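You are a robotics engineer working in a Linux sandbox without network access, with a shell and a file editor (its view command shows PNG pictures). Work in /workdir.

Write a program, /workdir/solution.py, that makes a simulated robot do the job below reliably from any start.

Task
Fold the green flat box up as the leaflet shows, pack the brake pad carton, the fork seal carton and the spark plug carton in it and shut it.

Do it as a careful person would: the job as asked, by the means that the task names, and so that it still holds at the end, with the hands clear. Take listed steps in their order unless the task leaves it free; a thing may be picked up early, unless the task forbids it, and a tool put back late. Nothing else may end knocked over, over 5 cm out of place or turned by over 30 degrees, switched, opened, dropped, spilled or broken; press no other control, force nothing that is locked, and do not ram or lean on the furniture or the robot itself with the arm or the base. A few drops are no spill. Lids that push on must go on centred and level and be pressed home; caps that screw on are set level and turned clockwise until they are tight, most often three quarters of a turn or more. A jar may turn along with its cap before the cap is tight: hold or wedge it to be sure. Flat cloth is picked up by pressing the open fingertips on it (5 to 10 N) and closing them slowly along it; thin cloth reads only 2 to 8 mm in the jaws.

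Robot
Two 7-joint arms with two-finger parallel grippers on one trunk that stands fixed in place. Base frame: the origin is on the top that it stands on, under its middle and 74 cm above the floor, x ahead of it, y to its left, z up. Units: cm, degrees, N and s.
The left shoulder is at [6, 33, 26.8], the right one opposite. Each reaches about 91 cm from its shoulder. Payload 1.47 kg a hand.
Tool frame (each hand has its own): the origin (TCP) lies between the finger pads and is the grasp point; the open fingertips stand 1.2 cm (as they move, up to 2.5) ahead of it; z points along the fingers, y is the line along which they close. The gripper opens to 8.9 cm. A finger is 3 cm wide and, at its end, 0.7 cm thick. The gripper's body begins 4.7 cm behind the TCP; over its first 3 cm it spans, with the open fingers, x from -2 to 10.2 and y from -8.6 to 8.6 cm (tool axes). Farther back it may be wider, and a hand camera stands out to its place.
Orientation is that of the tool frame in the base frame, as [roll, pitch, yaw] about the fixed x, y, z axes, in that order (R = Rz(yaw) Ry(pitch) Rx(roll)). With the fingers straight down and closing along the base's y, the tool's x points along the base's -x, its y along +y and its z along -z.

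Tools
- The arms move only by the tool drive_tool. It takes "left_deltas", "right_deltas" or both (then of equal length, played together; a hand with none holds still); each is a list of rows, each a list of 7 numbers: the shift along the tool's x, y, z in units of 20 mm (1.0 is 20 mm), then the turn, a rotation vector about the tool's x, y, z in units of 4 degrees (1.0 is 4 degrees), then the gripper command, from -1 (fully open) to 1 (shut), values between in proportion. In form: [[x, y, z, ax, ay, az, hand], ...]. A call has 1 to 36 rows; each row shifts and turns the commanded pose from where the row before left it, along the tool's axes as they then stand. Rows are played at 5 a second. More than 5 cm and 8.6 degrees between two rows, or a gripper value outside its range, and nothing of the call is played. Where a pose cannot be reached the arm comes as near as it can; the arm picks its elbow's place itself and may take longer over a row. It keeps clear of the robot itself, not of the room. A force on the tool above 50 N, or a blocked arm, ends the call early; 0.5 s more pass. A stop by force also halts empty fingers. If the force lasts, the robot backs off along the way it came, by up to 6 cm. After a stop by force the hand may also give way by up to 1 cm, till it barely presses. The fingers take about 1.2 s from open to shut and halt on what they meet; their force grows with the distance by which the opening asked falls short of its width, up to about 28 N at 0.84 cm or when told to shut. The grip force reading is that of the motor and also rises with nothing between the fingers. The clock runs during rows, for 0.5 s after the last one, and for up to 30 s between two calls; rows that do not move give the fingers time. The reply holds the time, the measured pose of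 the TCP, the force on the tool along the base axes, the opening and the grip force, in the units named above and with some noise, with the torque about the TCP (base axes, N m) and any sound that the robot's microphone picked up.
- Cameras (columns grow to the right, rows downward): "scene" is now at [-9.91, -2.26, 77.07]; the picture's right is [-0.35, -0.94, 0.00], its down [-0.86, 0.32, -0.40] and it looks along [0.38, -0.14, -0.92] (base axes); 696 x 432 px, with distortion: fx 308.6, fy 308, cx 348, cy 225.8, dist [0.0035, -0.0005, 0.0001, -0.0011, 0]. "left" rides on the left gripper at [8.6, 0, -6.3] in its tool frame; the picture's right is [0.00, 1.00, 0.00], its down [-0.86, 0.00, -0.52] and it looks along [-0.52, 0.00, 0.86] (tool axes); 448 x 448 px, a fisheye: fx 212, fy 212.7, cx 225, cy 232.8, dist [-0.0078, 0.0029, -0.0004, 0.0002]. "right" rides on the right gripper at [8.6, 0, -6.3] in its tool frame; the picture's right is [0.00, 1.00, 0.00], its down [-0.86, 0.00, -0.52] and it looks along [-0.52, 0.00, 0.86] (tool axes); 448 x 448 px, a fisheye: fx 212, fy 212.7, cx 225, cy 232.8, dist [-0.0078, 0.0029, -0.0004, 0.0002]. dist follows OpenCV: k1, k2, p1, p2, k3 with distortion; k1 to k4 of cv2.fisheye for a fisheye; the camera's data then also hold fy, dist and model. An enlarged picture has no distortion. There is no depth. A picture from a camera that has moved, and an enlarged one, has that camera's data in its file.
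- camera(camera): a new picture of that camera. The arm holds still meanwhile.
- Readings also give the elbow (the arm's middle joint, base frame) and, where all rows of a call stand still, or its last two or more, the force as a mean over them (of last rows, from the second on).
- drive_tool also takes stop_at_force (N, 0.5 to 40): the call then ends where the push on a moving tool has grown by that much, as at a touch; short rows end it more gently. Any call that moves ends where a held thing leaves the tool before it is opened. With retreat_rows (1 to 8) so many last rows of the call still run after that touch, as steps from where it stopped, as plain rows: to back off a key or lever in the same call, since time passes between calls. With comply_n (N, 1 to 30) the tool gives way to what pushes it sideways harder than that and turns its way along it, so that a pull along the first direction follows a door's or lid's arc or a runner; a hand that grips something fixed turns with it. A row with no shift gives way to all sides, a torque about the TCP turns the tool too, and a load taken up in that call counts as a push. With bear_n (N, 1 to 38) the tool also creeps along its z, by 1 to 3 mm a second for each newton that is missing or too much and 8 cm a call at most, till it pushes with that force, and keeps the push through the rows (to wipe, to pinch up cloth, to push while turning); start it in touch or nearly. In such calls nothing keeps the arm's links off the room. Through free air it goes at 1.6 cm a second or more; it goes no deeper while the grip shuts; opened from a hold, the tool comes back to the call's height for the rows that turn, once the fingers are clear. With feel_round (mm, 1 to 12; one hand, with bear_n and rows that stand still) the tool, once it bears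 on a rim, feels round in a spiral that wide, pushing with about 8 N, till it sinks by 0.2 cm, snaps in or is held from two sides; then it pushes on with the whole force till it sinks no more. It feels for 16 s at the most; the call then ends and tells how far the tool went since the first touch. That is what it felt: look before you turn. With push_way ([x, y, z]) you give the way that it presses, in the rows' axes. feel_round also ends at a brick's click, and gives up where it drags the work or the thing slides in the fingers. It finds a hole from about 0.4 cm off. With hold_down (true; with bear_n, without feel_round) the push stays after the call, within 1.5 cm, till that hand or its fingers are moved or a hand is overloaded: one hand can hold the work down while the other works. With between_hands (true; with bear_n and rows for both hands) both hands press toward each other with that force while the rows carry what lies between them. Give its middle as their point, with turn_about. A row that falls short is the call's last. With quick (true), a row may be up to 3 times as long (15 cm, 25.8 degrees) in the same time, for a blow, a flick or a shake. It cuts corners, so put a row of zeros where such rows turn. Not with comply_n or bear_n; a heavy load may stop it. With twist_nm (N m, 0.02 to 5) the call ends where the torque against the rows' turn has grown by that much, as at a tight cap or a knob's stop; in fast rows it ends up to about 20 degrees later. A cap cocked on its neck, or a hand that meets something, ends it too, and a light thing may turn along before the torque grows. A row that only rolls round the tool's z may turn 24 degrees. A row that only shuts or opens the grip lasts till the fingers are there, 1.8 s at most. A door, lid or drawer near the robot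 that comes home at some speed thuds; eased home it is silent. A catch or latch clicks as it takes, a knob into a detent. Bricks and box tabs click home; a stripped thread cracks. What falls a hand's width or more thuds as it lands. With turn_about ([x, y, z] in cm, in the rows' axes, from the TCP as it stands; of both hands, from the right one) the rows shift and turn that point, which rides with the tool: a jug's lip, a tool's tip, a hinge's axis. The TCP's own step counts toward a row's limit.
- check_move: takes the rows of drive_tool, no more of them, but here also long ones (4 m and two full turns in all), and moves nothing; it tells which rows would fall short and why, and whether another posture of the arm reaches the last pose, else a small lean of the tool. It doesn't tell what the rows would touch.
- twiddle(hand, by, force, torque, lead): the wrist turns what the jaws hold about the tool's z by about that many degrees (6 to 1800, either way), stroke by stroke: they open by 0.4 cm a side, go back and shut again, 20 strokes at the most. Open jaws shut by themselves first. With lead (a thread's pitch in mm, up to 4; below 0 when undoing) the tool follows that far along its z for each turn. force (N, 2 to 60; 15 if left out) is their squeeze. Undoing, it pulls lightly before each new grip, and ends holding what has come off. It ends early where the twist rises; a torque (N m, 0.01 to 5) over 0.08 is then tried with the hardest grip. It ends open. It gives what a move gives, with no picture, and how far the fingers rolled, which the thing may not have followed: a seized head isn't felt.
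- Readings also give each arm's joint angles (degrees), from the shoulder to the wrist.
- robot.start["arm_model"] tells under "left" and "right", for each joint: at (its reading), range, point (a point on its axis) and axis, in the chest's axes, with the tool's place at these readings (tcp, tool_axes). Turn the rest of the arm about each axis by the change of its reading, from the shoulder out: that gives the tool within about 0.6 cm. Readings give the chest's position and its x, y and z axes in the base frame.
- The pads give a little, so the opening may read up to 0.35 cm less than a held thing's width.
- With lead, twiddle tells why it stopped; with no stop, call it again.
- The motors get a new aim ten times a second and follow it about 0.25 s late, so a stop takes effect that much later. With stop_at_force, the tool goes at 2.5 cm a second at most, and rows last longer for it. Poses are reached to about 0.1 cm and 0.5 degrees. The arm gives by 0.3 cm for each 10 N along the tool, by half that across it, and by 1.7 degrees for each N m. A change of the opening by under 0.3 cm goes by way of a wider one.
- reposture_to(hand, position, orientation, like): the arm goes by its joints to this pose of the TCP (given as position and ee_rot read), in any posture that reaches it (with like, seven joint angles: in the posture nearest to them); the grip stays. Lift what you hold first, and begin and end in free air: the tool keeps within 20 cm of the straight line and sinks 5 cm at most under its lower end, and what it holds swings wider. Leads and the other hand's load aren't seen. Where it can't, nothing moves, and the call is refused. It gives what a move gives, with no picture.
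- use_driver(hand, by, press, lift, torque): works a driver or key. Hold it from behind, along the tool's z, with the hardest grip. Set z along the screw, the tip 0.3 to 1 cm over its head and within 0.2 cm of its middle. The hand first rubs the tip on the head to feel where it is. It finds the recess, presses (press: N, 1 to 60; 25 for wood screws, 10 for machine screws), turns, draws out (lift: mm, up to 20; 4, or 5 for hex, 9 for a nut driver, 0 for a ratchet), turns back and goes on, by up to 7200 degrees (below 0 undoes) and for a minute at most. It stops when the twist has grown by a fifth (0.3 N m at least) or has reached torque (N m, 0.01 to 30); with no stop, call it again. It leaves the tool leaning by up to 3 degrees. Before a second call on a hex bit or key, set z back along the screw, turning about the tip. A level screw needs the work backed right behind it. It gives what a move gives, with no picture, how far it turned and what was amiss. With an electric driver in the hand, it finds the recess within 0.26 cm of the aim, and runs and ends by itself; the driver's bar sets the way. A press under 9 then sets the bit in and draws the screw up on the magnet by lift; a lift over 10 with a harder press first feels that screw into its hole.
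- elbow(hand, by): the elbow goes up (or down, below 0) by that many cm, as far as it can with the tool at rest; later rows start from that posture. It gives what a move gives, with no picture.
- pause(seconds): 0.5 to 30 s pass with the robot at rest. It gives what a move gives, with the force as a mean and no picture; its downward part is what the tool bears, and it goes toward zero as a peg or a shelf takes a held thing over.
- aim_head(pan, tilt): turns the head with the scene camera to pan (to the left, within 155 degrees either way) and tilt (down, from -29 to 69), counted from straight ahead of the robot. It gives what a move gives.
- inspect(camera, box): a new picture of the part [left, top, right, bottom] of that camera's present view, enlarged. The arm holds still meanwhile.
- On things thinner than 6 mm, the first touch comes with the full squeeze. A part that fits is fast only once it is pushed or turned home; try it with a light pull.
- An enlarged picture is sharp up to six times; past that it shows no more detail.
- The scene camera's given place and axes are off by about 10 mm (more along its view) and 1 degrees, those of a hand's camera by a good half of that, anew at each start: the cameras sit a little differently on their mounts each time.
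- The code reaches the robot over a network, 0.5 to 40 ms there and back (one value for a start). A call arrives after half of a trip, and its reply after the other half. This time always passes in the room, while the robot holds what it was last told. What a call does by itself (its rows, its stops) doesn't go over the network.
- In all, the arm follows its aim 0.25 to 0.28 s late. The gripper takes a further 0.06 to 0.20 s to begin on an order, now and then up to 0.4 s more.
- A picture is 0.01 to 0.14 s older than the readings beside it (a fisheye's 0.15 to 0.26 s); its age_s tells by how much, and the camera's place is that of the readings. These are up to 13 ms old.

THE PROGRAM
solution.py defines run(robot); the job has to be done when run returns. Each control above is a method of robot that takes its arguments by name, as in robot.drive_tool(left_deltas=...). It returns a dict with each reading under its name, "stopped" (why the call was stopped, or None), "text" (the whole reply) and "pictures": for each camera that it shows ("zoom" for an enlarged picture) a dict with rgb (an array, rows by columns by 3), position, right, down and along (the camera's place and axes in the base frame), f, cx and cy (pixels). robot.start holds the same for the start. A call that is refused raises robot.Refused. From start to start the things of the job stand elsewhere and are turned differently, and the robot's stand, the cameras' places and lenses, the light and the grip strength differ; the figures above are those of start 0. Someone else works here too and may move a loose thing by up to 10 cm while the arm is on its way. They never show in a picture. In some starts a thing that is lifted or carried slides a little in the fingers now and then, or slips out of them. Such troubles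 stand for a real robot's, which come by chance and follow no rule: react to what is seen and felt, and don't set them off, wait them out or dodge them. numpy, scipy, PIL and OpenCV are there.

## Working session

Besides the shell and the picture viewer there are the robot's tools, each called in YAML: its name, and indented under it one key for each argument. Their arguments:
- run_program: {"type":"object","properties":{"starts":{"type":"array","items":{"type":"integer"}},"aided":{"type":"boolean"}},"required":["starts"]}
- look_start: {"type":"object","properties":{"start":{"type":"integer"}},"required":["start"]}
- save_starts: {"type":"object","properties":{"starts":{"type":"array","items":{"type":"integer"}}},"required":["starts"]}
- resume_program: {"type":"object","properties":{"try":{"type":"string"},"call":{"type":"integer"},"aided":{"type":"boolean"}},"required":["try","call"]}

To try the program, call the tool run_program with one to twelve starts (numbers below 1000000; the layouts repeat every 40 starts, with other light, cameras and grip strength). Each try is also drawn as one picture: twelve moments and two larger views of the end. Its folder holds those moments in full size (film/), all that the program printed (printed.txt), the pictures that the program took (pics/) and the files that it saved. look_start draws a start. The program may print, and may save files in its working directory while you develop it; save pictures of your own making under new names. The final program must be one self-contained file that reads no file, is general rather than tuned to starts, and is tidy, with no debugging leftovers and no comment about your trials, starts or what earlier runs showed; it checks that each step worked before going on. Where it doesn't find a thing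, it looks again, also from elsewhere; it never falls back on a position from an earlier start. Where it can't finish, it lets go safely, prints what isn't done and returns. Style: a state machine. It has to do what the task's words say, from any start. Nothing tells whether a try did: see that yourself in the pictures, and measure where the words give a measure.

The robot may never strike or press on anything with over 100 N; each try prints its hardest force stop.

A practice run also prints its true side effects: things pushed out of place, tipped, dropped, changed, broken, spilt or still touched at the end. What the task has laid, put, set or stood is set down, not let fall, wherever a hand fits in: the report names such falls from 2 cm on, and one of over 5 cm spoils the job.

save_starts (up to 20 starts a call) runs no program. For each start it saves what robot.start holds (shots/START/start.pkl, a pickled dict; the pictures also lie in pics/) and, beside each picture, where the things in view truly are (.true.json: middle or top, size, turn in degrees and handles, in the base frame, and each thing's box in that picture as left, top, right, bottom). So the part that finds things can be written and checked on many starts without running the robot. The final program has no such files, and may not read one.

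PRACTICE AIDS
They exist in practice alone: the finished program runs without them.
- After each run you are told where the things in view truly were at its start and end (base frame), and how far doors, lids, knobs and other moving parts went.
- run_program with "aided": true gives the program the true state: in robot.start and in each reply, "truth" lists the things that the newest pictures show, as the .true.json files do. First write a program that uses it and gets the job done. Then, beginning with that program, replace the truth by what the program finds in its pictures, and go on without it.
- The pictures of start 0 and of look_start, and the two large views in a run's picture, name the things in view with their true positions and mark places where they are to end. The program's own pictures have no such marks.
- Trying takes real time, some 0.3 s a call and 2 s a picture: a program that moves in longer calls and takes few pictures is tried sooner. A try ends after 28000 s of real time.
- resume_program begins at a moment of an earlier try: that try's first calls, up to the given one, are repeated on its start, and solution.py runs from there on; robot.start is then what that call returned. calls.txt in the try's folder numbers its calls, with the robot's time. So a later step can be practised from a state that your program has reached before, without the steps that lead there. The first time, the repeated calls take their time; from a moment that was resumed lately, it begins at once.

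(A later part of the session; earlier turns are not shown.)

```bash
cd /workdir; cat src/e_steps.py
```

```text
# ---------------------------------------------------------------- the steps of the leaflet

STIFFNESS = 14.     # of an arm across its tool, in N/cm
NOTCH = 0.7     # a step on the back of each finger lies this far behind its tip


def mirrored(half, z):
    """Points round an outline, of which the right half is given."""
    return along([(x, y, z) for x, y in half + [(-x, y) for x, y in half[::-1]] + half[:1]])


LID_OUTLINE = [(13.2, 18.3), (13.2, 26.2), (8.5, 28.2), (7.5, 32.2)]
FLAT = mirrored([(9.3, -18.4), (14.4, -13), (14.4, 13)] + LID_OUTLINE, 1)
SIDES_UP = mirrored([(9.3, -18.4), (11, -13.7), (11, 13)] + LID_OUTLINE, 1)
FRONT_UP = mirrored([(10, -8.5), (10, 13)] + LID_OUTLINE, 1)
WINGS_UP = mirrored([(10, -8.5), (10, 28.5)], 1)
RIM = mirrored([(SIDE_X, -7.5), (SIDE_X, EAR_Y)], WALL)


def fingers_at(tip, rotation, width=0.):
    """The pose that puts the middle between the fingertips at a point."""
    return tip - rotation[..., 2] * finger_length(width), rotation, width


class Step:
    """One hand presses the card on the table at `hold`, leaning towards `away`; the other works."""
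    name, hold, away, weight, brace, grounded = '', None, 0., 15., 0., ()
    variants = (90, -90)

    def keys(self, variant):
        """The poses, in the box frame, that the working hand has to reach; the first is clear of the box."""
        raise NotImplementedError

    def pairs(self, variant):
        """Further poses of the working hand, each with the pose that the holding hand has then."""
        return []

    def holding(self, places, foot):
        """Attitudes for the holding hand: leaning away from the work, or towards its own arm."""
        away = places[:, 2] + self.away
        inward = wrap(azimuth(foot - to_base(places, self.hold)) - away)
        return [attitude(away + np.clip(inward, -swing, swing), lean, camera) for swing, lean, camera in
                ((45, 28, 180), (90, 45, 180), (0, 22, 90), (0, 22, -90), (75, 28, 90), (75, 28, -90))]

    def perform(self, job):
        raise NotImplementedError


class Fold(Step):
    """Fold a panel that lies flat: prise its edge off the table, then push it over its crease."""
    lean, bulk, grip, brace = 18., TIP, 11., 5.
    prising = 0, 8, 16, 25, 34, 43      # far enough for the crease to take a set

    def __init__(self, name, crease, out, length, angle, hold):
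        self.name, self.crease, self.out, self.length, self.angle = name, vec(*crease, 0), out, length, angle
        self.hold, self.away = vec(*hold, CARD), out + 180
        self.grounded = [self.crease + heading(out) * (length + 1.5)]

    def pose(self, variant, x, z, lean, width=0.):
        """Fingers with their innermost tip edge x out from the crease and z above the table."""
        out = heading(self.out)
        tip = self.crease + x * out + z * UP + (self.bulk + width / 2) * (out * cos(lean) - UP * sin(lean))
        return fingers_at(tip, attitude(self.out, lean, variant), width)

    def corner(self, job):
        """Where (x, z) the innermost tip edge of the working hand is."""
        tip = job.tip() - self.crease
        lean = np.degrees(np.arccos(-job.body.pose(job.stance.worker)[1][2, 2].clip(-1, 1)))
        return vec(tip @ heading(self.out) - self.bulk * cos(lean), tip[2] + self.bulk * sin(lean))

    @staticmethod
    def arc(angle, radius):
        """Where a point of the panel's outer face is (x, z) at a fold angle."""
        return vec(radius * cos(angle) + CARD / 2 * sin(angle), CARD / 2 * (1 - cos(angle)) + radius * sin(angle))

    def edge(self, angle):
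        """Where the panel's edge is (x, z) while it is prised up."""
        return self.arc(angle, self.length)

    def notched(self, edge):
        """Where the tip is (x, z) when the panel's edge sits firmly in the notch on the finger's back."""
        return np.maximum(edge * (1 - 0.4 / norm(edge)) - NOTCH * vec(sin(self.lean), cos(self.lean)), [-99, 0.45])

    def path(self):
        under = [self.notched(self.edge(angle)) for angle in (28, 40, 55)]
        return under + [self.arc(angle, self.length - 1) for angle in np.linspace(70, self.angle, 7)]

    def keys(self, variant):
        path = self.path()
        return [self.pose(variant, self.length + 1.2, CLEAR, 0), self.pose(variant, self.length + 1.2, 0, 0),
                self.pose(variant, self.length + 1.2, 0.5, self.lean),
                self.pose(variant, *max(path, key=lambda point: point[1]), self.lean),
                self.pose(variant, *path[-1], self.lean)]

    def bite(self, job):
        """Wedge a corner of the shut fingers against the panel's edge and lift it by friction; tells if it slipped."""
        body, hand = job.body, job.stance.worker
        inward = -heading(self.out + job.place[2])
        position, rotation, _ = self.pose(job.stance.variant, self.length + 1.2, 0, 0)
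        rotation = turn(heading(self.out + 90), -2) @ turn(heading(self.out), -2) @ turn(UP, 3) @ rotation
        job.approach([(position + 0.6 * UP, rotation, 0.)])
        job.work([(position - 0.1 * UP, rotation, 0.)], 0.15)
        body.press(hand, [(-UP, 3)])
        body.shift(hand, 1.2 * inward, 0.4)
        body.press(hand, [(-UP, 3), (inward, self.grip)], 1.8)
        job.log('edge')
        if -body.force(hand) @ inward < 5:      # the edge stands off the table already
            return False
        for last, angle in zip(self.prising, self.prising[1:]):
            x, z = self.edge(angle) - self.edge(last)
            more = np.clip((self.grip + body.force(hand) @ inward) / STIFFNESS, -0.2, 0.4)
            body.shift(hand, z * UP + (more + 0.1 - x) * inward, 0.3)
            if -body.force(hand) @ inward < 1.5:
                job.log(f'lost {angle}')
                return last < 25
        job.log('prised')
        return False

    def ease_off(self, job):
        """Let the panel sink back gently."""
        x, z = self.corner(job)
        job.work([self.pose(job.stance.variant, self.length + out, height, 0) for out, height in
                  ((0, max(0.4, z / 2.5)), (1.2, 0.6))] if x > self.length - 1 else
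                 [self.pose(job.stance.variant, self.length + 1.2, max(z, 0.6), 0)], 0.4)

    def resisted(self, job, angle):
        """Whether the panel pushes back on the fingers, as it does when they hold it at that angle."""
        job.body.call('pause', seconds=1)
        force = np.array(job.body.reading[job.stance.worker + '_mean force'])
        job.log(f'felt {angle} {force @ (heading(self.out + job.place[2]) * sin(angle) - UP * cos(angle)):.1f}')
        return force @ (heading(self.out + job.place[2]) * sin(angle) - UP * cos(angle)) > 1.5

    def prise(self, job):
        """Leave the panel's edge standing off the table; tells if that seemed to work."""
        slipped = self.bite(job)
        self.ease_off(job)
        return not slipped

    def sweep(self, job):
        """Get the fingers under the panel and take it along its path."""
        variant, path = job.stance.variant, self.path()
        job.approach([self.pose(variant, self.length + 1.2, 0.9, self.lean)])
        job.log('set')
        job.work([self.pose(variant, self.length + x, z, self.lean) for x, z in ((0.7, 0.3), (-0.4, 0.4))], 0.3)
        job.work([self.pose(variant, *point, self.lean) for point in path[:3]], 0.7)
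        job.work([self.pose(variant, *point, self.lean) for point in path[3:]])

    def lift(self, job):
        variant = job.stance.variant
        job.work([self.pose(variant, self.length + 1.2, CLEAR, 0)], 3)
        for _ in range(4):
            if not self.prise(job):
                continue
            self.sweep(job)
            if self.resisted(job, self.angle):
                return
            job.work([self.pose(variant, *self.path()[-1] + [0.5, 2], self.lean), self.pose(variant, 2, CLEAR + 2, self.lean),
                      self.pose(variant, self.length + 2, CLEAR + 2, 0)], 3)
        raise Trouble(f'the {self.name} did not come off the table')

    def perform(self, job):
        variant = job.stance.variant
        self.lift(job)
        x, z = np.clip(self.path()[-1] - self.corner(job), -0.5, 0.5)
        job.body.shift(job.stance.worker, x * heading(self.out + job.place[2]) + z * UP, 0.3)
        job.body.call('pause', seconds=5)
        job.log('held')
        back = [self.arc(angle, self.length - 0.5) for angle in np.linspace(self.angle - 15, self.angle / 2 - 3, 5)]
        job.work([self.pose(variant, *point, self.lean) for point in back + [vec(back[-1][0] + 1.4, CLEAR)]], 2)
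        job.log('left')


class Ear(Step):
    """Sweep an ear of a raised side round its upright crease."""
    variants, angle, weight = (0, 90, 180, -90), 150, 10.

    def __init__(self, name, side, end):
        self.name, self.mirror = name, vec(side, end, 0)
        self.hold, self.away = vec(-2 * side, -2 * end, CARD), azimuth(-self.mirror)

    def pose(self, variant, angle, z=1.5):
        """Shut fingers against the ear's outer face at a fold angle."""
        rotation = attitude(variant)
        outward, behind = vec(-sin(angle), cos(angle), 0) * self.mirror, vec(cos(angle), sin(angle), 0) * self.mirror
        bulk = np.abs(behind @ rotation[:, :2]) @ [1.5, 1.3] + CARD / 2
        return fingers_at(vec(SIDE_X + 0.3, EAR_Y, 0) * self.mirror + 3.3 * outward + bulk * behind + z * UP, rotation)

    def keys(self, variant):
        return [self.pose(variant, -52, CLEAR), self.pose(variant, -52), self.pose(variant, self.angle)]

    def perform(self, job):
        variant = job.stance.variant
        job.approach(self.keys(variant)[:2])
        job.work([self.pose(variant, angle) for angle in np.linspace(-30, self.angle, 12)], 1.8)
        job.body.call('pause', seconds=4)
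        job.log('held')
        job.work([self.pose(variant, angle) for angle in np.linspace(self.angle - 20, 65, 4)]
                 + [self.pose(variant, 65, CLEAR)], 3)
        job.log('left')


class Front(Fold):
    """Raise the front wall, roll its inner half over the ears and pinch the tabs into their slots."""
    grip, weight, prising, spatula = 10., 18., (0, 6, 14, 23, 33, 43, 48), True

    def __init__(self):
        super().__init__('front wall', (0, -WALL_Y), -90., 10.05, 160, (0, 3))

    def edge(self, angle):
        return self.arc(min(angle, 4 + angle / 10), WALL) + self.arc(angle, self.length - WALL)

    def path(self):
        if self.spatula:
            return [self.arc(angle, 7) for angle in (40, 55, 72, 88, 102)] + [vec(-2.7, 6.9), vec(-3.5, 6)]
        curling = [self.notched(self.edge(angle)) for angle in (20, 32, 44, 56)]
        raising = [self.notched(self.arc(angle, 8.9)) for angle in (45, 58)] + [self.arc(angle, 8) for angle in (72, 86, 100)]
        return curling + raising + [vec(-2.7, 7.8), vec(-3.5, 7), vec(-3.5, 6)]

    def prise(self, job):
        """A second bite is needed before a finger fits well under the edge."""
        if not Fold.prise(self, job):
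            return False
        job.log('first')
        return Fold.prise(self, job)

    def scooping(self, variant):
        """The outer finger's pad lifts the inner wall, and with it the front wall."""
        return ([self.astride(variant, x, z, 7, 34) for x, z in ((11.3, 0.65), (9, 0.65), (8.3, 0.9), (7.6, 1.9), (6.6, 2.9))]
                + [self.astride(variant, *self.arc(angle, 7.1), 4, 34) for angle in (36, 50, 64, 78, 90)])

    def sweep(self, job):
        if not self.spatula:
            return Fold.sweep(self, job)
        variant, scooping = job.stance.variant, self.scooping(job.stance.variant)
        job.approach([self.pose(variant, self.length + 2, 7, 0), self.astride(variant, 11.3, 5, 7, 34), self.astride(variant, 11.3, 1.2, 7, 34)])
        job.log('set')
        for pose in scooping:
            job.work([pose], 0.6)
            job.log('scoop')
        job.work([self.astride(variant, x, z, 4, 34) for x, z in ((3, 7), (6.5, 6.5), (9.5, 8.5))], 2)
        job.approach([self.pose(variant, x, z, self.lean) for x, z in ((10, 11), (9, 4.5))])
        job.log('again')
        job.work([self.pose(variant, *point, self.lean) for point in self.path()])

    def astride(self, variant, x, z, width, lean=38):
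        """Open fingers with the tip of the outer pad at (x, z)."""
        return self.pose(variant, x - (width + TIP) * cos(lean), z + (width + TIP) * sin(lean), lean, width)

    def rolling(self, variant):
        """The outer finger keeps the front wall upright while the inner one turns the inner wall down."""
        return [self.astride(variant, -0.05, z, width, lean) for z, width, lean in
                ((4.1, 3.7, 38), (3.4, 3.7, 28), (3.3, 3.35, 18), (3.2, 3., 8), (2.9, 2.55, 0), (2, 2.55, 0), (1.1, 2.55, 0))]

    def keys(self, variant):
        return super().keys(variant) + self.scooping(variant)[::9] + [
            self.pose(variant, -4.3, 3, 2), self.astride(variant, 0, 4.3, 8.5), self.rolling(variant)[-1]]

    def curl(self, job):
        """Give all three creases a set, so that the open fingers can span the wall."""
        variant = job.stance.variant
        self.lift(job)
        job.begun.add(self)
        for x, z, lean in ((-3.4, 5.2, 18), (-3.3, 4.4, 14), (-4.5, 3.7, 8), (-4.3, 3.0, 2), (-4.1, 2.4, 0)):
            job.work([self.pose(variant, x, z, lean)], 0.6)
            if job.body.force(job.stance.worker)[2] > 20:
                break
        job.log('shut')
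        job.work([self.pose(variant, x, z, 14) for x, z in ((-3.8, 4.5), (-3, 7.5), (-1, 10), (1, 11.5))], 1.5)
        job.log('released')

    def roll(self, job):
        """Pinch the inner wall against the front wall and drag it down; tells if it got there."""
        body, hand, variant = job.body, job.stance.worker, job.stance.variant
        job.approach([self.astride(variant, 8, 9.5, 8.5), self.astride(variant, 3.8, 2.2, 8.5)], 2)
        job.work([self.astride(variant, -0.05, 4.3, 8.5)], 1)
        job.log('up')
        for pose in self.rolling(variant):
            job.work([pose], 1.5)
            job.log('roll')
            if body.opening(hand) > pose[2] + 1.2:
                return False
        job.work([self.astride(variant, 0.1, 1.1, 1.3, 0)])
        for width in job.squeezes:
            job.work([self.pose(variant, -0.35 - TIP - width / 2, 1.1, 0, width)])
            body.call('pause', seconds=1)
            job.log('pinched')
            if body.opening(hand) < 1.1:
                break
        else:
            return False
        body.press(hand, [(-UP, job.drag)], 0.8)
        job.log('dragged')
        return True

    def perform(self, job):
        body, hand, variant = job.body, job.stance.worker, job.stance.variant
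        if self not in job.begun:
            self.curl(job)
        for _ in range(4):
            clicks, rolled = body.clicks, self.roll(job)
            body.move(hand, [(None, None, min(OPEN, max(3., body.opening(hand) + 1.5)))])
            body.rise(hand, 2)
            job.log(f'left {rolled} {body.clicks - clicks}')
            if not rolled:
                continue
            job.approach([self.pose(variant, -0.4 - TIP, z, 0) for z in (CLEAR + 1, 5.8)])
            job.work([self.pose(variant, -0.4 - TIP, 5.1, 0)], 0.2)
            firm = body.press(hand, [(-UP, 10)], 0.8) and body.press(hand, [(-UP, 24)])
            job.log(f'top {firm} {body.clicks - clicks}')
            body.rise(hand, 2)
            if firm and body.clicks > clicks:
                return
        raise Trouble('the tabs of the front wall did not click')


class Pack(Step):
    """Lay the cartons on the box's floor."""
    name = 'cartons'

    def keys(self, variant):
        return [fingers_at(vec(x, 0, z), attitude(variant), 7) for x, z in ((0, CLEAR + 3), (-5, 1), (5, 1))]


class Lid(Fold):
    """Crease the back wall by a wing, push it up with the lid, and bring the lid down while the other hand tucks its flap in."""
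    variants = (1, -1)      # the wing that is used
    lean, bulk, brace = 15., 1.5, 0.

    def __init__(self):
        super().__init__('lid', (0, WALL_Y), 90., FLAP_Y - WALL_Y + CARD / 2, 110, (2.7, -2.6))
        self.hold[2] += 2.2

    def pose(self, variant, x, z, lean, width=0.):
        return super().pose(0, x, z, lean, width)

    def holding(self, places, foot):
        return [attitude(places[:, 2] - 90, 20)]

    @staticmethod
    def by_wing(side, wall, lid, width, short=0.):
        """Fingers astride a wing, with the back wall and the lid at fold angles, drawn back by so much."""
        tip, rotation = vec(side * WING_X, 20.5, 1.5), attitude(90, 20)
        for y, angle in ((LID_Y, lid), (WALL_Y, wall)):
            hinge, fold = vec(0, y, CARD / 2), turn([1, 0, 0], angle)
            tip, rotation = hinge + fold @ (tip - hinge), fold @ rotation
        return fingers_at(tip - short * rotation[:, 2], rotation, width)

    @staticmethod
    def in_front(y, z, lean=0.):
        """The holding hand before the box, with the edge of its tips that is next to the lid at (y, z)."""
        return fingers_at(vec(0, y - 1.5 * cos(lean), z - 1.5 * sin(lean)), attitude(-90, lean))

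    def over(self, angle, radius):
        """Fingers on the lid, once the back wall stands; the lid is shut at 180 degrees."""
        x, z = vec(0, WALL) + self.arc(angle, radius)
        heel = 3 * max(0, sin(self.lean) - cos(self.lean) * sin(angle))     # on a level lid, the tips' other edge touches first
        return self.pose(0, x, z + heel, self.lean)

    def path(self):
        below = 2.8 * vec(sin(self.lean), cos(self.lean))
        return [self.edge(angle) - below for angle in np.linspace(12, 72, 7)] + [self.arc(84, 17.6)]

    def keys(self, variant):
        return [self.by_wing(variant, 0, 0, 3, CLEAR), self.by_wing(variant, 0, 0, 0), self.by_wing(variant, 60, -18, 0),
                self.pose(variant, self.length + 2.5, 1.5, self.lean)]

    def pairs(self, variant):
        return [(self.over(110, 12), self.in_front(-7.1, 5.5, 20)), (self.over(172, 8), self.in_front(-7, 5.3, 8)),
                (self.over(180, 11), self.in_front(-11, 6.4, 8))]

    def crease_wall(self, job):
        """Lift the lid by a wing until the back wall's crease has a set."""
        side = job.stance.variant
        job.approach([self.by_wing(side, 0, 0, 3.2, short) for short in (CLEAR, 3.5)])
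        job.work([self.by_wing(side, 0, 0, width) for width in (3.2, 0)], 1.5)
        job.watch('pinched')
        job.work([self.by_wing(side, wall, lid, 0) for wall, lid in ((15, 0), (30, -3), (45, -10), (60, -18))])
        job.body.call('pause', seconds=2)
        job.log('wall')
        job.work([self.by_wing(side, wall, lid, 0) for wall, lid in ((48, -8), (36, -2))])
        job.work([self.by_wing(side, 36, -2, 3.2, short) for short in (0, CLEAR)], 2)
        job.log('let go')

    def stand_on_wall(self, job, poses):
        """Bring the holding hand down on the top of the front wall."""
        body, holder = job.body, OTHER[job.stance.worker]
        lag = body.lag(holder)
        body.move(holder, [(position + lag, *rest) for position, *rest in (placed(job.place, pose) for pose in poses)], 0.6)
        body.shift(holder, -0.6 * UP, 0.15)
        body.press(holder, [(-UP, 14)], 1.)
        job.log('on wall', holder)

    def step_back(self, job, poses):
        holder = OTHER[job.stance.worker]
        job.body.shift(holder, 0.8 * UP)
        job.body.move(holder, [placed(job.place, pose) for pose in poses])

    def perform(self, job):
        body, hand = job.body, job.stance.worker
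        self.crease_wall(job)
        body.shift(OTHER[hand], 4 * UP)
        self.step_back(job, [self.in_front(-7.1, 7.5, 20)])
        self.stand_on_wall(job, [self.in_front(-7.1, 5.85, 20)])
        job.work([self.pose(0, self.length + 2.5, z, self.lean) for z in (19, 1.5)], 3)
        job.work([self.pose(0, *point, self.lean) for point in self.path()], 1.5)
        job.log('raised')
        job.work([self.over(angle, radius) for angle, radius in ((96, 12.8), (110, 12), (122, 9.5), (135, 7))], 1.2)
        job.log('135')
        self.step_back(job, [self.in_front(-10.4, 6.6, 20), self.in_front(-10.4, 6.4)])
        job.work([self.over(angle, radius) for angle, radius in ((147, 5.2), (157, 4.2))], 0.6)
        job.watch('157')
        self.stand_on_wall(job, [self.in_front(-9, 6.3), self.in_front(-6.85, 5.65, 8)])
        job.watch('tucked')
        for angle, radius in ((159, 6), (162, 7), (165, 7.5), (168, 8), (171, 8), (173, 8)):
            job.work([self.over(angle, radius)], 0.5)
            job.log(f'{angle}')
            if body.force(hand)[2] > 16:
                break
        job.watch('entered')
        self.step_back(job, [self.in_front(-11, 6.4, 8)])
        job.log('alone')
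        for radius in (9.5, 11):
            job.work([self.over(177, radius)], 0.5)
        body.press(hand, [(-UP, 12)], 1.2)
        job.log('pressed')
        body.call('pause', seconds=3)
        body.shift(hand, UP, 0.3)
        job.log('up 1')
        body.shift(hand, 3 * UP, 0.6)
        job.watch('up 4')
        job.let_go()
        body.call('pause', seconds=20)
        job.watch('later')


STAGES = [  # the card's outline before each stage, and the stage's steps, whose order is free
    (FLAT, [Fold('left side', (-SIDE_X, 0), 180., WALL, 152, (2, 0)), Fold('right side', (SIDE_X, 0), 0., WALL, 152, (-2, 0))]),
    (SIDES_UP, [Ear('left front ear', -1, -1), Ear('right front ear', 1, -1),
                Ear('left back ear', -1, 1), Ear('right back ear', 1, 1)]),
    (SIDES_UP, [Front()]),
    (FRONT_UP, [Fold('left lid wing', (-WING_X, 22.2), 180., 4., 163, (2, 21)),
                Fold('right lid wing', (WING_X, 22.2), 0., 4., 163, (-2, 21)),
                Fold('lid flap', (0, FLAP_Y), 90., 3.96, 106, (0, 18))]),
    (WINGS_UP, [Pack()]),
    (WINGS_UP, [Lid()])]



def outline_before(step):
    return next(outline for outline, steps in STAGES if step in steps)
```

```bash
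cd /workdir; cat src/f_plan.py
```

```text
# ---------------------------------------------------------------- choosing places and postures

AMPLE = 4.      # more room than this is no better
NO_ROOM = -9.


def placed(places, pose):
    """A pose of the box frame in the base frame, for one place of the box or many."""
    position, rotation, width = pose
    return to_base(places, position), turn(UP, np.asarray(places)[..., 2]) @ rotation, width


def reach(body, hand, poses, swivel=0.):
    """The room that an arm leaves along poses, and its postures and balls there."""
    postures, slack = body.arms[hand].follow(poses, swivel)
    widths = np.reshape([pose[2] for pose in poses], (-1,) + (1,) * (postures.ndim - 2))
    balls = body.arms[hand].balls(postures, widths)
    return np.minimum(slack, body.room.clearance(balls).min(0)), postures, balls


@dataclass
class Stance:
    """How the arms stand for a step, and the room that this leaves."""
    room: float = NO_ROOM
    worker: str = None
    variant: float = None
    posture: np.ndarray = None
    hold: np.ndarray = None
    hold_posture: np.ndarray = None


def stances(body, step, places, swivels=(0.,)):
    """The roomiest stance for a step at each place of the box."""
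    best, room = [Stance()] * len(places), np.full(len(places), NO_ROOM)
    spot = None if step.hold is None else to_base(places, step.hold)
    for worker, variant, swivel in itertools.product(HANDS, step.variants, swivels):
        held = len(step.keys(variant))
        keys = [placed(places, pose) for pose in step.keys(variant) + [pair[0] for pair in step.pairs(variant)]]
        far = np.array([norm((position - body.arms[worker].foot)[:, :2]) for position, _, _ in keys])
        near = np.flatnonzero((room < AMPLE) & (far.max(0) < 82) & (far.min(0) > 14))
        if not len(near):
            continue
        free, postures, balls = reach(body, worker, [(key[0][near], key[1][near], key[2]) for key in keys], swivel)
        if spot is None:
            for i, k in zip(near, range(len(near))):
                if free[k] > room[i]:
                    room[i], best[i] = free[k], Stance(free[k], worker, variant, postures[0, k])
            continue
        for rotation in step.holding(places, body.arms[OTHER[worker]].foot):
            ks = np.flatnonzero((free > np.maximum(room[near], -1)) & (room[near] < AMPLE))
            if not len(ks):
                break
            where = near[ks]
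            poses = [fingers_at(spot[where] + UP * height, rotation[where]) for height in (CLEAR, 0)]
            poses += [placed(places[where], pair[1]) for pair in step.pairs(variant)]
            left, holding, hold_balls = reach(body, OTHER[worker], poses, swivel)
            hand = from_base(places[where, None], hold_balls[1, :, 4:len(HAND_BALLS)])
            rim = (distances(hand, RIM) - HAND_BALLS[4:, 3:4]).min((-1, -2))
            mine, its = [0, *range(len(keys))], [0] + [1] * held + list(range(2, len(poses)))
            gap = gap_between(balls[mine][:, ks], hold_balls[its])
            left = np.min([left, free[ks], 2 * rim + 2, gap[0] - 2, gap.min(0) + 1], 0)
            for j in np.flatnonzero(left > room[where]):
                room[where[j]] = left[j]
                best[where[j]] = Stance(left[j], worker, variant, postures[0, ks[j]], rotation[where[j]], holding[0, j])
    return best


def footing(room, outline, places, pressed=()):
    """How well the card lies at places: clear of everything, and on the table where it is pressed."""
    def spread(points):
        return to_base(places[:, None], np.array(points))
    pressed = [(x, y, 0) for x in (-7, 7) for y in (-6, 12)] + list(pressed)
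    return np.min([room.distance(spread(outline)).min(1) + 1.5, room.inside(spread(outline)).min(1) + 14,
                   room.inside(spread(pressed)).min(1)], 0)


class Chart:
    """Places of the box on a grid: how well each step can be done at each, and the ways between them."""
    move_cost = 40.

    def __init__(self, body, yaw):
        self.body = body
        axes = np.arange(9, 70, 3.), np.arange(-69, 70, 3.), yaw + np.arange(-180, 180, 10.)
        self.places = np.stack(np.meshgrid(*axes, indexing='ij'), -1).reshape(-1, 3)
        self.index = np.arange(len(self.places)).reshape([len(axis) for axis in axes])
        self.far = np.array([norm(self.places[:, :2] - arm.foot[:2]) for arm in body.arms.values()])
        self.footings = [footing(body.room, outline, self.places) for outline, _ in STAGES]
        self.costs = {step: self.rate(step, outline, free)
                      for (outline, steps), free in zip(STAGES, self.footings) for step in steps}

    def rate(self, step, outline, free):
        """The cost of doing a step at each place; every other place of the grid is looked at."""
        fit = np.flatnonzero((free > 1) & (self.far.max(0) < 95) & (np.indices(self.index.shape).sum(0).ravel() % 2 == 0))
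        room = np.minimum(step_footing(self.body.room, step, outline, self.places[fit]), AMPLE)
        fit, room = fit[room > 1], room[room > 1]
        room = np.minimum(room, [stance.room for stance in stances(self.body, step, self.places[fit])])
        cost = np.full(len(self.places), np.inf)
        cost[fit] = np.where(room > 0, 8 * (AMPLE - room) ** 2, np.inf)
        return cost

    def links(self, stage, turning):
        """Neighbouring places (from, to) and the cost of sliding the card between them."""
        toll = 1 + 4 * np.maximum(3 - self.footings[stage], 0) ** 2 + np.maximum(self.far.min(0) - 62, 0) ** 2
        index = self.index
        pairs = [(index[1:], index[:-1], 3), (index[:, 1:], index[:, :-1], 3),
                 (index[1:, 1:], index[:-1, :-1], 4.2), (index[1:, :-1], index[:-1, 1:], 4.2)]
        pairs += [(index, np.roll(index, 1, 2), 3)] * turning
        a, b, length = (np.concatenate([np.broadcast_to(pair[i], pair[0].shape).ravel() for pair in pairs]) for i in range(3))
        return np.r_[a, b], np.r_[b, a], np.tile(length * (toll[a] + toll[b]) / 4, 2)

    def nearest(self, place):
        return np.argmin(norm(self.places[:, :2] - place[:2]) + np.abs(wrap(self.places[:, 2] - place[2])))

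    def plan(self, done, place):
        """The steps that remain, each with the places that lead to the one where it is done."""
        count = len(self.places)
        start = np.where(np.arange(count) == self.nearest(place), 0., np.inf)
        states, trail = {frozenset(done): start}, {}
        for stage, (_, steps) in enumerate(STAGES):
            for _ in set(steps) - set(done):
                following = {}
                for state, cost in states.items():
                    a, b, length = self.links(stage, bool(state))
                    seeds = np.flatnonzero(np.isfinite(cost))
                    graph = sparse.csr_matrix((np.r_[length, cost[seeds] + self.move_cost],
                                               (np.r_[a, np.full(len(seeds), count)], np.r_[b, seeds])), (count + 1,) * 2)
                    moved, before = (part[:count] for part in dijkstra(graph, indices=count, return_predecessors=True))
                    for step in (step for step in steps if step not in state):
                        total = np.minimum(cost, moved) + self.costs[step]
                        trail.setdefault(state | {step}, []).append((total, step, cost <= moved, before))
                        following[state | {step}] = np.minimum(following.get(state | {step}, np.inf), total)
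                states = following
        (state, cost), = states.items()
        if not np.isfinite(cost.min()):
            raise Trouble('there is no place on the table where the arms can do all the steps')
        plan, at = [], cost.argmin()
        while state in trail:
            _, step, stayed, before = min(trail[state], key=lambda option: option[0][at])
            way = [at]
            while not stayed[at] and before[way[0]] != count:
                way.insert(0, before[way[0]])
            plan.insert(0, (step, self.places[way]))
            state, at = state - {step}, way[0]
        return plan


def step_footing(room, step, outline, places):
    pressed = list(step.grounded) + ([] if step.hold is None else [step.hold])
    return footing(room, outline, places, pressed)


def stepped(corners):
    """Places, close together, along straight moves between places."""
    way = [corners[0]]
    for corner in corners[1:]:
        change = np.r_[corner[:2] - way[-1][:2], wrap(corner[2] - way[-1][2])]
        count = int(max(norm(change[:2]) / 1.5, abs(change[2]) / 4)) + 1
        way += list(way[-1] + np.outer(np.arange(1, count + 1) / count, change))
    return np.array(way)


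def straightened(room, outline, corners):
    """A way through places that leaves out the corners that it can."""
    kept, i = [corners[0]], 0
    while i < len(corners) - 1:
        for j in range(len(corners) - 1, i, -1):
            least = min(footing(room, outline, np.array(corners[i:j + 1])).min(), 3)
            if footing(room, outline, stepped([corners[i], corners[j]])).min() > least - 0.3:
                break
        kept.append(corners[j])
        i = j
    return stepped(kept)
```

```bash
cd /workdir; cat src/g_job.py
```

```text
# ---------------------------------------------------------------- the job

LEANS = 0, 22, 40   # of a hand that holds a carton; the last one does not fit into the box


@dataclass(eq=False)
class Carton:
    name: str
    size: tuple             # length, width and height
    berth: tuple            # where it goes on the box's floor, lengthwise along X
    place: np.ndarray = None
    boxed: bool = False     # it lies on the box's floor
    packed: bool = False

    @property
    def symmetry(self):
        return 90 if self.size[0] == self.size[1] else 180

    def grasp(self, level, lean):
        """The pose that holds the carton across its width, in its own frame."""
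        return fingers_at(vec(0, 0, level + 0.45 + 1.5 * sin(lean)), attitude(0, lean, 180), self.size[1])

    def outline(self):
        length, width, _ = self.size
        return to_base(self.place, mirrored([(length / 2, -width / 2), (length / 2, width / 2)], 0))


@dataclass
class Carriage:
    """How a carton is taken somewhere: the grasp, and the arm's postures above and at both ends."""
    hand: str
    lean: float
    turned: float
    start: np.ndarray
    goal: np.ndarray
    end: np.ndarray
    level: float


class Job:
    """A state machine: each state is a method that gives the next one."""
    patience, squeezes, drag = 8, (0.5, 0.), 19

    def __init__(self, robot):
        self.body = Body(robot)
        self.cartons = [Carton('fork seal carton', (5., 5., 2.), (-4.7, 2.)),
                        Carton('spark plug carton', (8.8, 2.5, 2.3), (3.2, 3.8)),
                        Carton('brake pad carton', (7.8, 5., 2.2), (2.7, -2.1))]
        self.place = self.chart = self.agenda = self.stance = self.held = self.load = None
        self.slack, self.done, self.begun, self.setbacks, self.calibrated = np.zeros(3), [], set(), 0, False

    def run(self):
        state = self.survey
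        while state:
            try:
                state = state()
            except (Trouble, self.body.robot.Refused) as trouble:
                print(f'{state.__name__}: {trouble}')
                self.setbacks += 1
                state = None if state == self.finish else self.recover if self.setbacks <= self.patience else self.finish

    # ------------------------------------------------------------ states

    def plan(self):
        if sum(len(steps) for _, steps in STAGES) == len(self.done):
            return self.finish
        self.agenda = self.chart.plan(self.done, self.place)
        step, way = self.agenda[0]
        if len(way) == 1 and self.choose(step).room > -0.5:
            return self.clear_way if self.in_the_way() else self.fold if self.calibrated else self.calibrate
        return self.clear_way if self.in_the_way() else self.slide

    def clear_way(self):
        """Set a carton aside that lies where the card is going to be."""
        self.let_go()
        self.park(self.in_the_way()[0])
        return self.plan

    def slide(self):
        """Slide the card to where the next step is done: under shut fingers while flat, later by a side."""
        self.let_go()
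        step, corners = self.agenda[0]
        body = self.body
        if not self.done:
            corners = np.c_[corners[:, :2], np.full(len(corners), self.place[2])]
        outline = outline_before(step)
        hand, grip, postures, count = self.best_grip(straightened(body.room, outline, [self.place, *corners]))
        body.enter(hand, postures)
        self.look([hand])
        way = straightened(body.room, outline, [self.place, *corners])[:count]
        poses = [placed(place, grip) for place in way]
        if self.done:
            body.move(hand, [(poses[0][0] + UP * 6, poses[0][1], 3.5), (*poses[0][:2], 3.5), poses[0]])
            body.move(hand, poses, 2)
            body.move(hand, [(None, None, 3.5)])
        else:
            self.bear_on(hand, poses[0], 11)
            for leg in np.array_split(np.diff(way, axis=0), len(way) // 8 + 1):
                body.shift(hand, leg.sum(0) * [1, 1, 0], 1.2)
                body.press(hand, [(-UP, 11)])
        body.rise(hand)
        self.place = way[-1]
        self.look([hand])
        return self.plan

    def fold(self):
        """Do the next step of the leaflet."""
        step = self.agenda[0][0]
        if step.hold is None:
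            return self.pack
        if not self.stay_for(step):
            self.let_go()
            self.stance = stance = self.choose(step)
            holder = OTHER[stance.worker]
            self.body.travel({holder: stance.hold_posture, stance.worker: stance.posture})
            planned = self.place
            self.look(HANDS)
            if norm(self.place[:2] - planned[:2]) > 2 or abs(wrap(self.place[2] - planned[2])) > 5:
                return self.plan
            self.bear_on(holder, fingers_at(to_base(self.place, step.hold), stance.hold), step.weight,
                         -step.brace * heading(self.place[2] + step.away))
            self.held = holder, step.hold
        self.slack = np.zeros(3)
        step.perform(self)
        self.check(step)
        self.done.append(step)
        return self.plan

    def pack(self):
        self.let_go()
        for carton in self.cartons:
            if not carton.packed:
                carriage = self.carriage(carton, self.berths(carton, self.place), 0, CARD)
                if carriage:
                    carton.packed = self.transfer(carton, carriage)
                else:
                    self.park(carton)
                return self.pack
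        self.done.append(self.agenda[0][0])
        return self.plan

    def recover(self):
        self.let_go()
        self.look_round()
        return self.plan

    def finish(self):
        self.let_go()
        for _, steps in STAGES:
            for step in steps:
                if step not in self.done:
                    print('not done:', step.name)
        return None

    # ------------------------------------------------------------ looking

    def viewpoint(self, hand, target, spin):
        """A posture from which a hand's camera looks down on a point, with the last joint at an angle; or None."""
        arm = self.body.arms[hand]
        shares, swings = (part.ravel() for part in np.meshgrid((0, 0.1, 0.2, 0.3, 0.4, -0.2), (0, 12, -12, 25, -25)))
        spots = arm.foot + spun((target - arm.foot) * (1 - shares[:, None]), swings) + 21 * UP
        (postures,), slack = arm.follow([(spots, attitude(azimuth(spots - arm.foot)))])
        postures[:, 6] = spin
        fit = np.minimum(slack, self.body.room.clearance(self.body.balls(hand, postures), self.body.level)) > 2
        return postures[fit][norm(spots[fit] - target).argmin()] if fit.any() else None

    def calibrate(self):
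        """Look at the card from all round, to learn how the cameras sit on the hands."""
        for hand in HANDS:
            spins = sorted((-110, 0, 110), reverse=self.body.joints(hand)[6] > 0)
            for spin, spot in zip(spins, ((-7, 0, 0), (0, 17, 0), (7, 0, 0))):
                posture = self.viewpoint(hand, to_base(self.place, vec(*spot)), spin)
                if posture is not None:
                    self.body.enter(hand, posture[None])
                    self.look([hand])
        self.calibrated = True
        return self.plan

    # ------------------------------------------------------------ hands on the card

    def choose(self, step):
        return stances(self.body, step, self.place[None], (0., 25., -25.))[0]

    def stay_for(self, step):
        """Bring the working hand to the next step while the other keeps its hold, if there is room for that."""
        if not self.held or norm(self.held[1] - step.hold) > 5.1:
            return False
        body, holder = self.body, self.held[0]
        worker, best = OTHER[holder], Stance()
        for variant, swivel in itertools.product(step.variants, (0., 25., -25.)):
            room, postures, balls = reach(body, worker, [placed(self.place, pose) for pose in step.keys(variant)], swivel)
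            room = min(room, gap_between(balls, body.balls(holder, body.joints(holder))).min() + 1)
            if room > best.room:
                best = Stance(room, worker, variant, postures[0])
        route = best.room > 2 and body.route(worker, body.joints(worker), best.posture, body.joints(holder))
        if not route:
            return False
        for posture in route:
            body.swing(worker, posture)
        self.stance = best
        return self.weigh(holder, step.weight, -step.brace * heading(self.place[2] + step.away))

    def bear_on(self, hand, pose, force, brace=np.zeros(2)):
        """Set shut fingers on the card and press it on the table, pushing aside with no more than the brace."""
        position, rotation, _ = pose
        position = position + UP * (np.abs(rotation[2, :2]) @ [1.5, TIP])
        self.body.move(hand, [(position + UP * CLEAR, rotation, 0.), (position + UP * 0.6, None, None)])
        self.body.shift(hand, self.body.lag(hand) - 1.1 * UP, 0.2)
        if not self.weigh(hand, force, brace):
            raise Trouble('the card is not where it was seen')

    def weigh(self, hand, force, brace):
        self.body.press(hand, [(-UP, force), (heading(0.), brace[0]), (heading(90.), brace[1])])
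        return self.body.force(hand)[2] > 0.7 * force

    def let_go(self):
        if self.load:
            self.deliver()
        for hand in sorted(HANDS, key=lambda hand: bool(self.held) and hand == self.held[0]):
            self.body.rise(hand)
        self.held = None

    def approach(self, poses, step=3.):
        """Bring the working hand through free air, and note by how much it falls short there."""
        self.work(poses, step)
        self.slack = self.body.lag(self.stance.worker)

    def work(self, poses, step=1.):
        """Move the working hand through poses of the box frame."""
        poses = [placed(self.place, pose) for pose in poses]
        self.body.move(self.stance.worker, [(position + self.slack, *rest) for position, *rest in poses], step)

    def tip(self):
        """The middle between the working hand's fingertips, in the box frame."""
        position, rotation = self.body.pose(self.stance.worker)
        return from_base(self.place, position + rotation[:, 2] * finger_length(self.body.opening(self.stance.worker)))

    def best_grip(self, way):
        """The hand, grip and posture that take the card farthest along a way, and how far that is."""
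        best = (0, 0), None
        for hand, arm in self.body.arms.items():
            if self.done:
                sides = [np.sign(step.crease[0]) for step in STAGES[0][1] if step in self.done]
                grips = [fingers_at(vec(side * (SIDE_X + 0.2), y, 2.6), attitude(towards, lean, 180))
                         for side in sides for y in (3, -3) for towards in (90, -90) for lean in (0, 25)]
            else:
                inward = azimuth(arm.foot - way[0] * [1, 1, 0]) - way[0][2]
                grips = [fingers_at(vec(0, 6, CARD), attitude(inward, lean, camera))
                         for lean in (0, 25) for camera in (180, 90, -90)]
            for grip in grips:
                poses = [placed(way[0], (grip[0] + UP * CLEAR, *grip[1:]))] + [placed(place, grip) for place in way[::2]]
                start = arm.guess(*poses[0][:2])
                rooms, postures = [], []
                for pose in poses:
                    (start,), slack = arm.follow([pose], q=start)
                    postures.append(start)
                    rooms.append(min(slack, self.body.room.clearance(arm.balls(start))))
                    if rooms[-1] < 0.5:
                        break
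                count = len(way) if rooms[-1] >= 0.5 else 2 * len(rooms) - 5
                merit = count, min(min(rooms), AMPLE) - abs(postures[0][6] - self.body.joints(hand)[6]) / 200
                if count > 1 and merit > best[0]:
                    best = merit, (hand, grip, np.array(postures), count + 4 * (count == len(way)))
        if best[1] is None:
            raise Trouble('no arm can slide the box on')
        return best[1]

    # ------------------------------------------------------------ cartons

    def swept(self):
        """Points of the table that the card, or a hand beside it, is going to pass over."""
        points, place = [], self.place
        for step, corners in self.agenda:
            outline = outline_before(step)
            way = straightened(self.body.room, outline, [place, *corners])
            points.append(to_base(way[::2, None], np.r_[outline, outline * 0.6, outline * 0.2]).reshape(-1, 3))
            points.append(to_base(way[-1], np.array([position - back * rotation[:, 2] for variant in step.variants
                                                     for position, rotation, _ in step.keys(variant) for back in (-3, 6)])))
            place = corners[-1]
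        return np.concatenate(points)[:, :2]

    def in_the_way(self):
        swept = self.swept()
        return [carton for carton in self.cartons if not carton.packed and distances(carton.outline()[:, :2], swept).min() < 3]

    def grasp_room(self, hand, carton, places, level, lean):
        """The room that an arm has to hold a carton at places, and its postures above and at them."""
        position, rotation, width = placed(places, carton.grasp(level, lean))
        room, postures, _ = reach(self.body, hand, [(position + UP * CLEAR, rotation, width), (position, rotation, width)])
        return np.minimum(room, AMPLE) - lean / 20, postures

    def berths(self, carton, place):
        """The two ways in which a carton can lie at its berth."""
        spot = to_base(place, vec(*carton.berth, 0))
        return np.array([[*spot[:2], place[2] + flip] for flip in (0, 180)])

    def parking(self, carton):
        """Free places for a carton, and their costs: near it and in reach of an arm that can pack it, if possible."""
        room, box = self.body.room, next(corners[-1] for step, corners in self.agenda if step.hold is None)
        spots = np.stack(np.meshgrid(np.arange(12, 76, 3.), np.arange(-90, 91, 3.), [0.]), -1).reshape(-1, 3)
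        others = np.array([other.place[:2] for other in self.cartons if other is not carton])
        free = np.min([room.inside(spots) - 5, room.distance(spots + UP) - 8,
                       distances(spots[:, :2], self.swept()).min(1) - 8, distances(spots[:, :2], others).min(1) - 12], 0)
        costs = norm(spots[:, :2] - carton.place[:2]) / 60 + np.maximum(2 - free, 0) / 2
        chosen = np.flatnonzero((free > -1) & (np.min([norm(spots - foot) for foot in room.feet], 0) < 72))
        places = np.concatenate([spots[chosen] + [0, 0, yaw] for yaw in range(0, 360, 45)])
        later = np.full(len(places), NO_ROOM)
        for hand, lean in itertools.product(HANDS, LEANS[:2]):
            inside = self.grasp_room(hand, carton, self.berths(carton, box), CARD, lean)[0].max()
            if inside > 0:
                here = self.grasp_room(hand, carton, places, 0, lean)[0]
                later = np.maximum(later, np.minimum(inside, np.maximum(here, np.roll(here, len(places) // 2))))
        return places, np.tile(costs[chosen], 8) + np.clip(2.5 - later, 0, 3) + 3 * (later < 0)

    def carriage(self, carton, goals, costs, level):
        """The best way to take a carton to one of the goals, or None."""
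        others = np.concatenate([other.outline() for other in self.cartons if other is not carton])[:, :2]
        places = carton.place + np.outer(np.arange(0, 360, carton.symmetry), UP)
        fingers = to_base(places[:, None], np.outer([-1, 1], [0, carton.size[1] / 2 + 1.5, 0]))[..., :2]
        spare = 2 * distances(fingers, others).min((1, 2)) - 2
        best, merit = None, -np.inf
        for hand, lean in itertools.product(HANDS, LEANS[:2] if level or carton.boxed else LEANS):
            picks, starts = self.grasp_room(hand, carton, places, CARD * carton.boxed, lean)
            i = np.minimum(picks, spare).argmax()
            if picks[i] < -1:
                continue
            drops, ends = self.grasp_room(hand, carton, goals, level, lean)
            merits = np.where(drops > -0.5, (np.minimum(picks[i], spare[i]) + drops) / 2 - costs, -np.inf)
            k = merits.argmax()
            if merits[k] > merit:
                best, merit = Carriage(hand, lean, places[i, 2] - carton.place[2], starts[:, i], goals[k], ends[:, k], level), merits[k]
        return best

    def park(self, carton):
        places, costs = self.parking(carton)
        carriage = len(places) and self.carriage(carton, places, costs, 0.)
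        if not carriage:
            raise Trouble(f'no arm can set the {carton.name} aside')
        self.transfer(carton, carriage)

    def transfer(self, carton, carriage):
        """Pick a carton up and set it down; tells whether it was still where it had been seen."""
        body, hand, width = self.body, carriage.hand, carton.size[1]
        body.enter(hand, np.r_[carriage.start, carriage.end])
        for height, allowed in ((3.5, 3), (0.6, 1.5)):
            known = carton.place
            self.look_at(carton, hand)
            if norm(carton.place[:2] - known[:2]) > allowed or abs(carton.place[2] - known[2]) > 20:
                return False
            position, rotation, _ = placed(carton.place + carriage.turned * UP, carton.grasp(CARD * carton.boxed, carriage.lean))
            body.move(hand, [(position + UP * 3.5, rotation, width + 2.8), (position + UP * height, None, None)])
        body.move(hand, [(position + body.lag(hand), None, width + 1.4), (None, None, 0.)], carrying=True)
        if abs(body.opening(hand) - width) > 0.7:
            body.move(hand, [(None, None, min(body.opening(hand) + 1.5, OPEN))])
            raise Trouble(f'the {carton.name} is not in the fingers')
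        self.load = carton, carriage
        self.deliver()
        return True

    def deliver(self):
        """Take the carton that a hand holds to its goal, lower it until it stands, and let go of it."""
        (carton, carriage), body = self.load, self.body
        hand, width = carriage.hand, carton.size[1]
        body.call('pause', seconds=1)
        if body.opening(hand) < width - 0.7:
            self.load = None
            raise Trouble(f'the {carton.name} has slipped out')
        body.rise(hand, carrying=True)
        body.travel({hand: carriage.end[0]})
        position, rotation, _ = placed(carriage.goal, carton.grasp(carriage.level, carriage.lean))
        body.move(hand, [(position + UP * 8, rotation, None), (position + UP * 1.6, None, None)], carrying=True)
        body.shift(hand, body.lag(hand) * [1, 1, 0], carrying=True)
        if body.opening(hand) < width - 0.7:
            raise Trouble(f'the {carton.name} is no longer in the fingers')
        body.touch(hand, (position[2] - 0.3 - body.pose(hand)[0][2]) * UP, 4)
        body.move(hand, [(None, None, width + 0.8), (None, None, None)])
        carton.place, self.load = carriage.goal, None
        body.rise(hand)
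```

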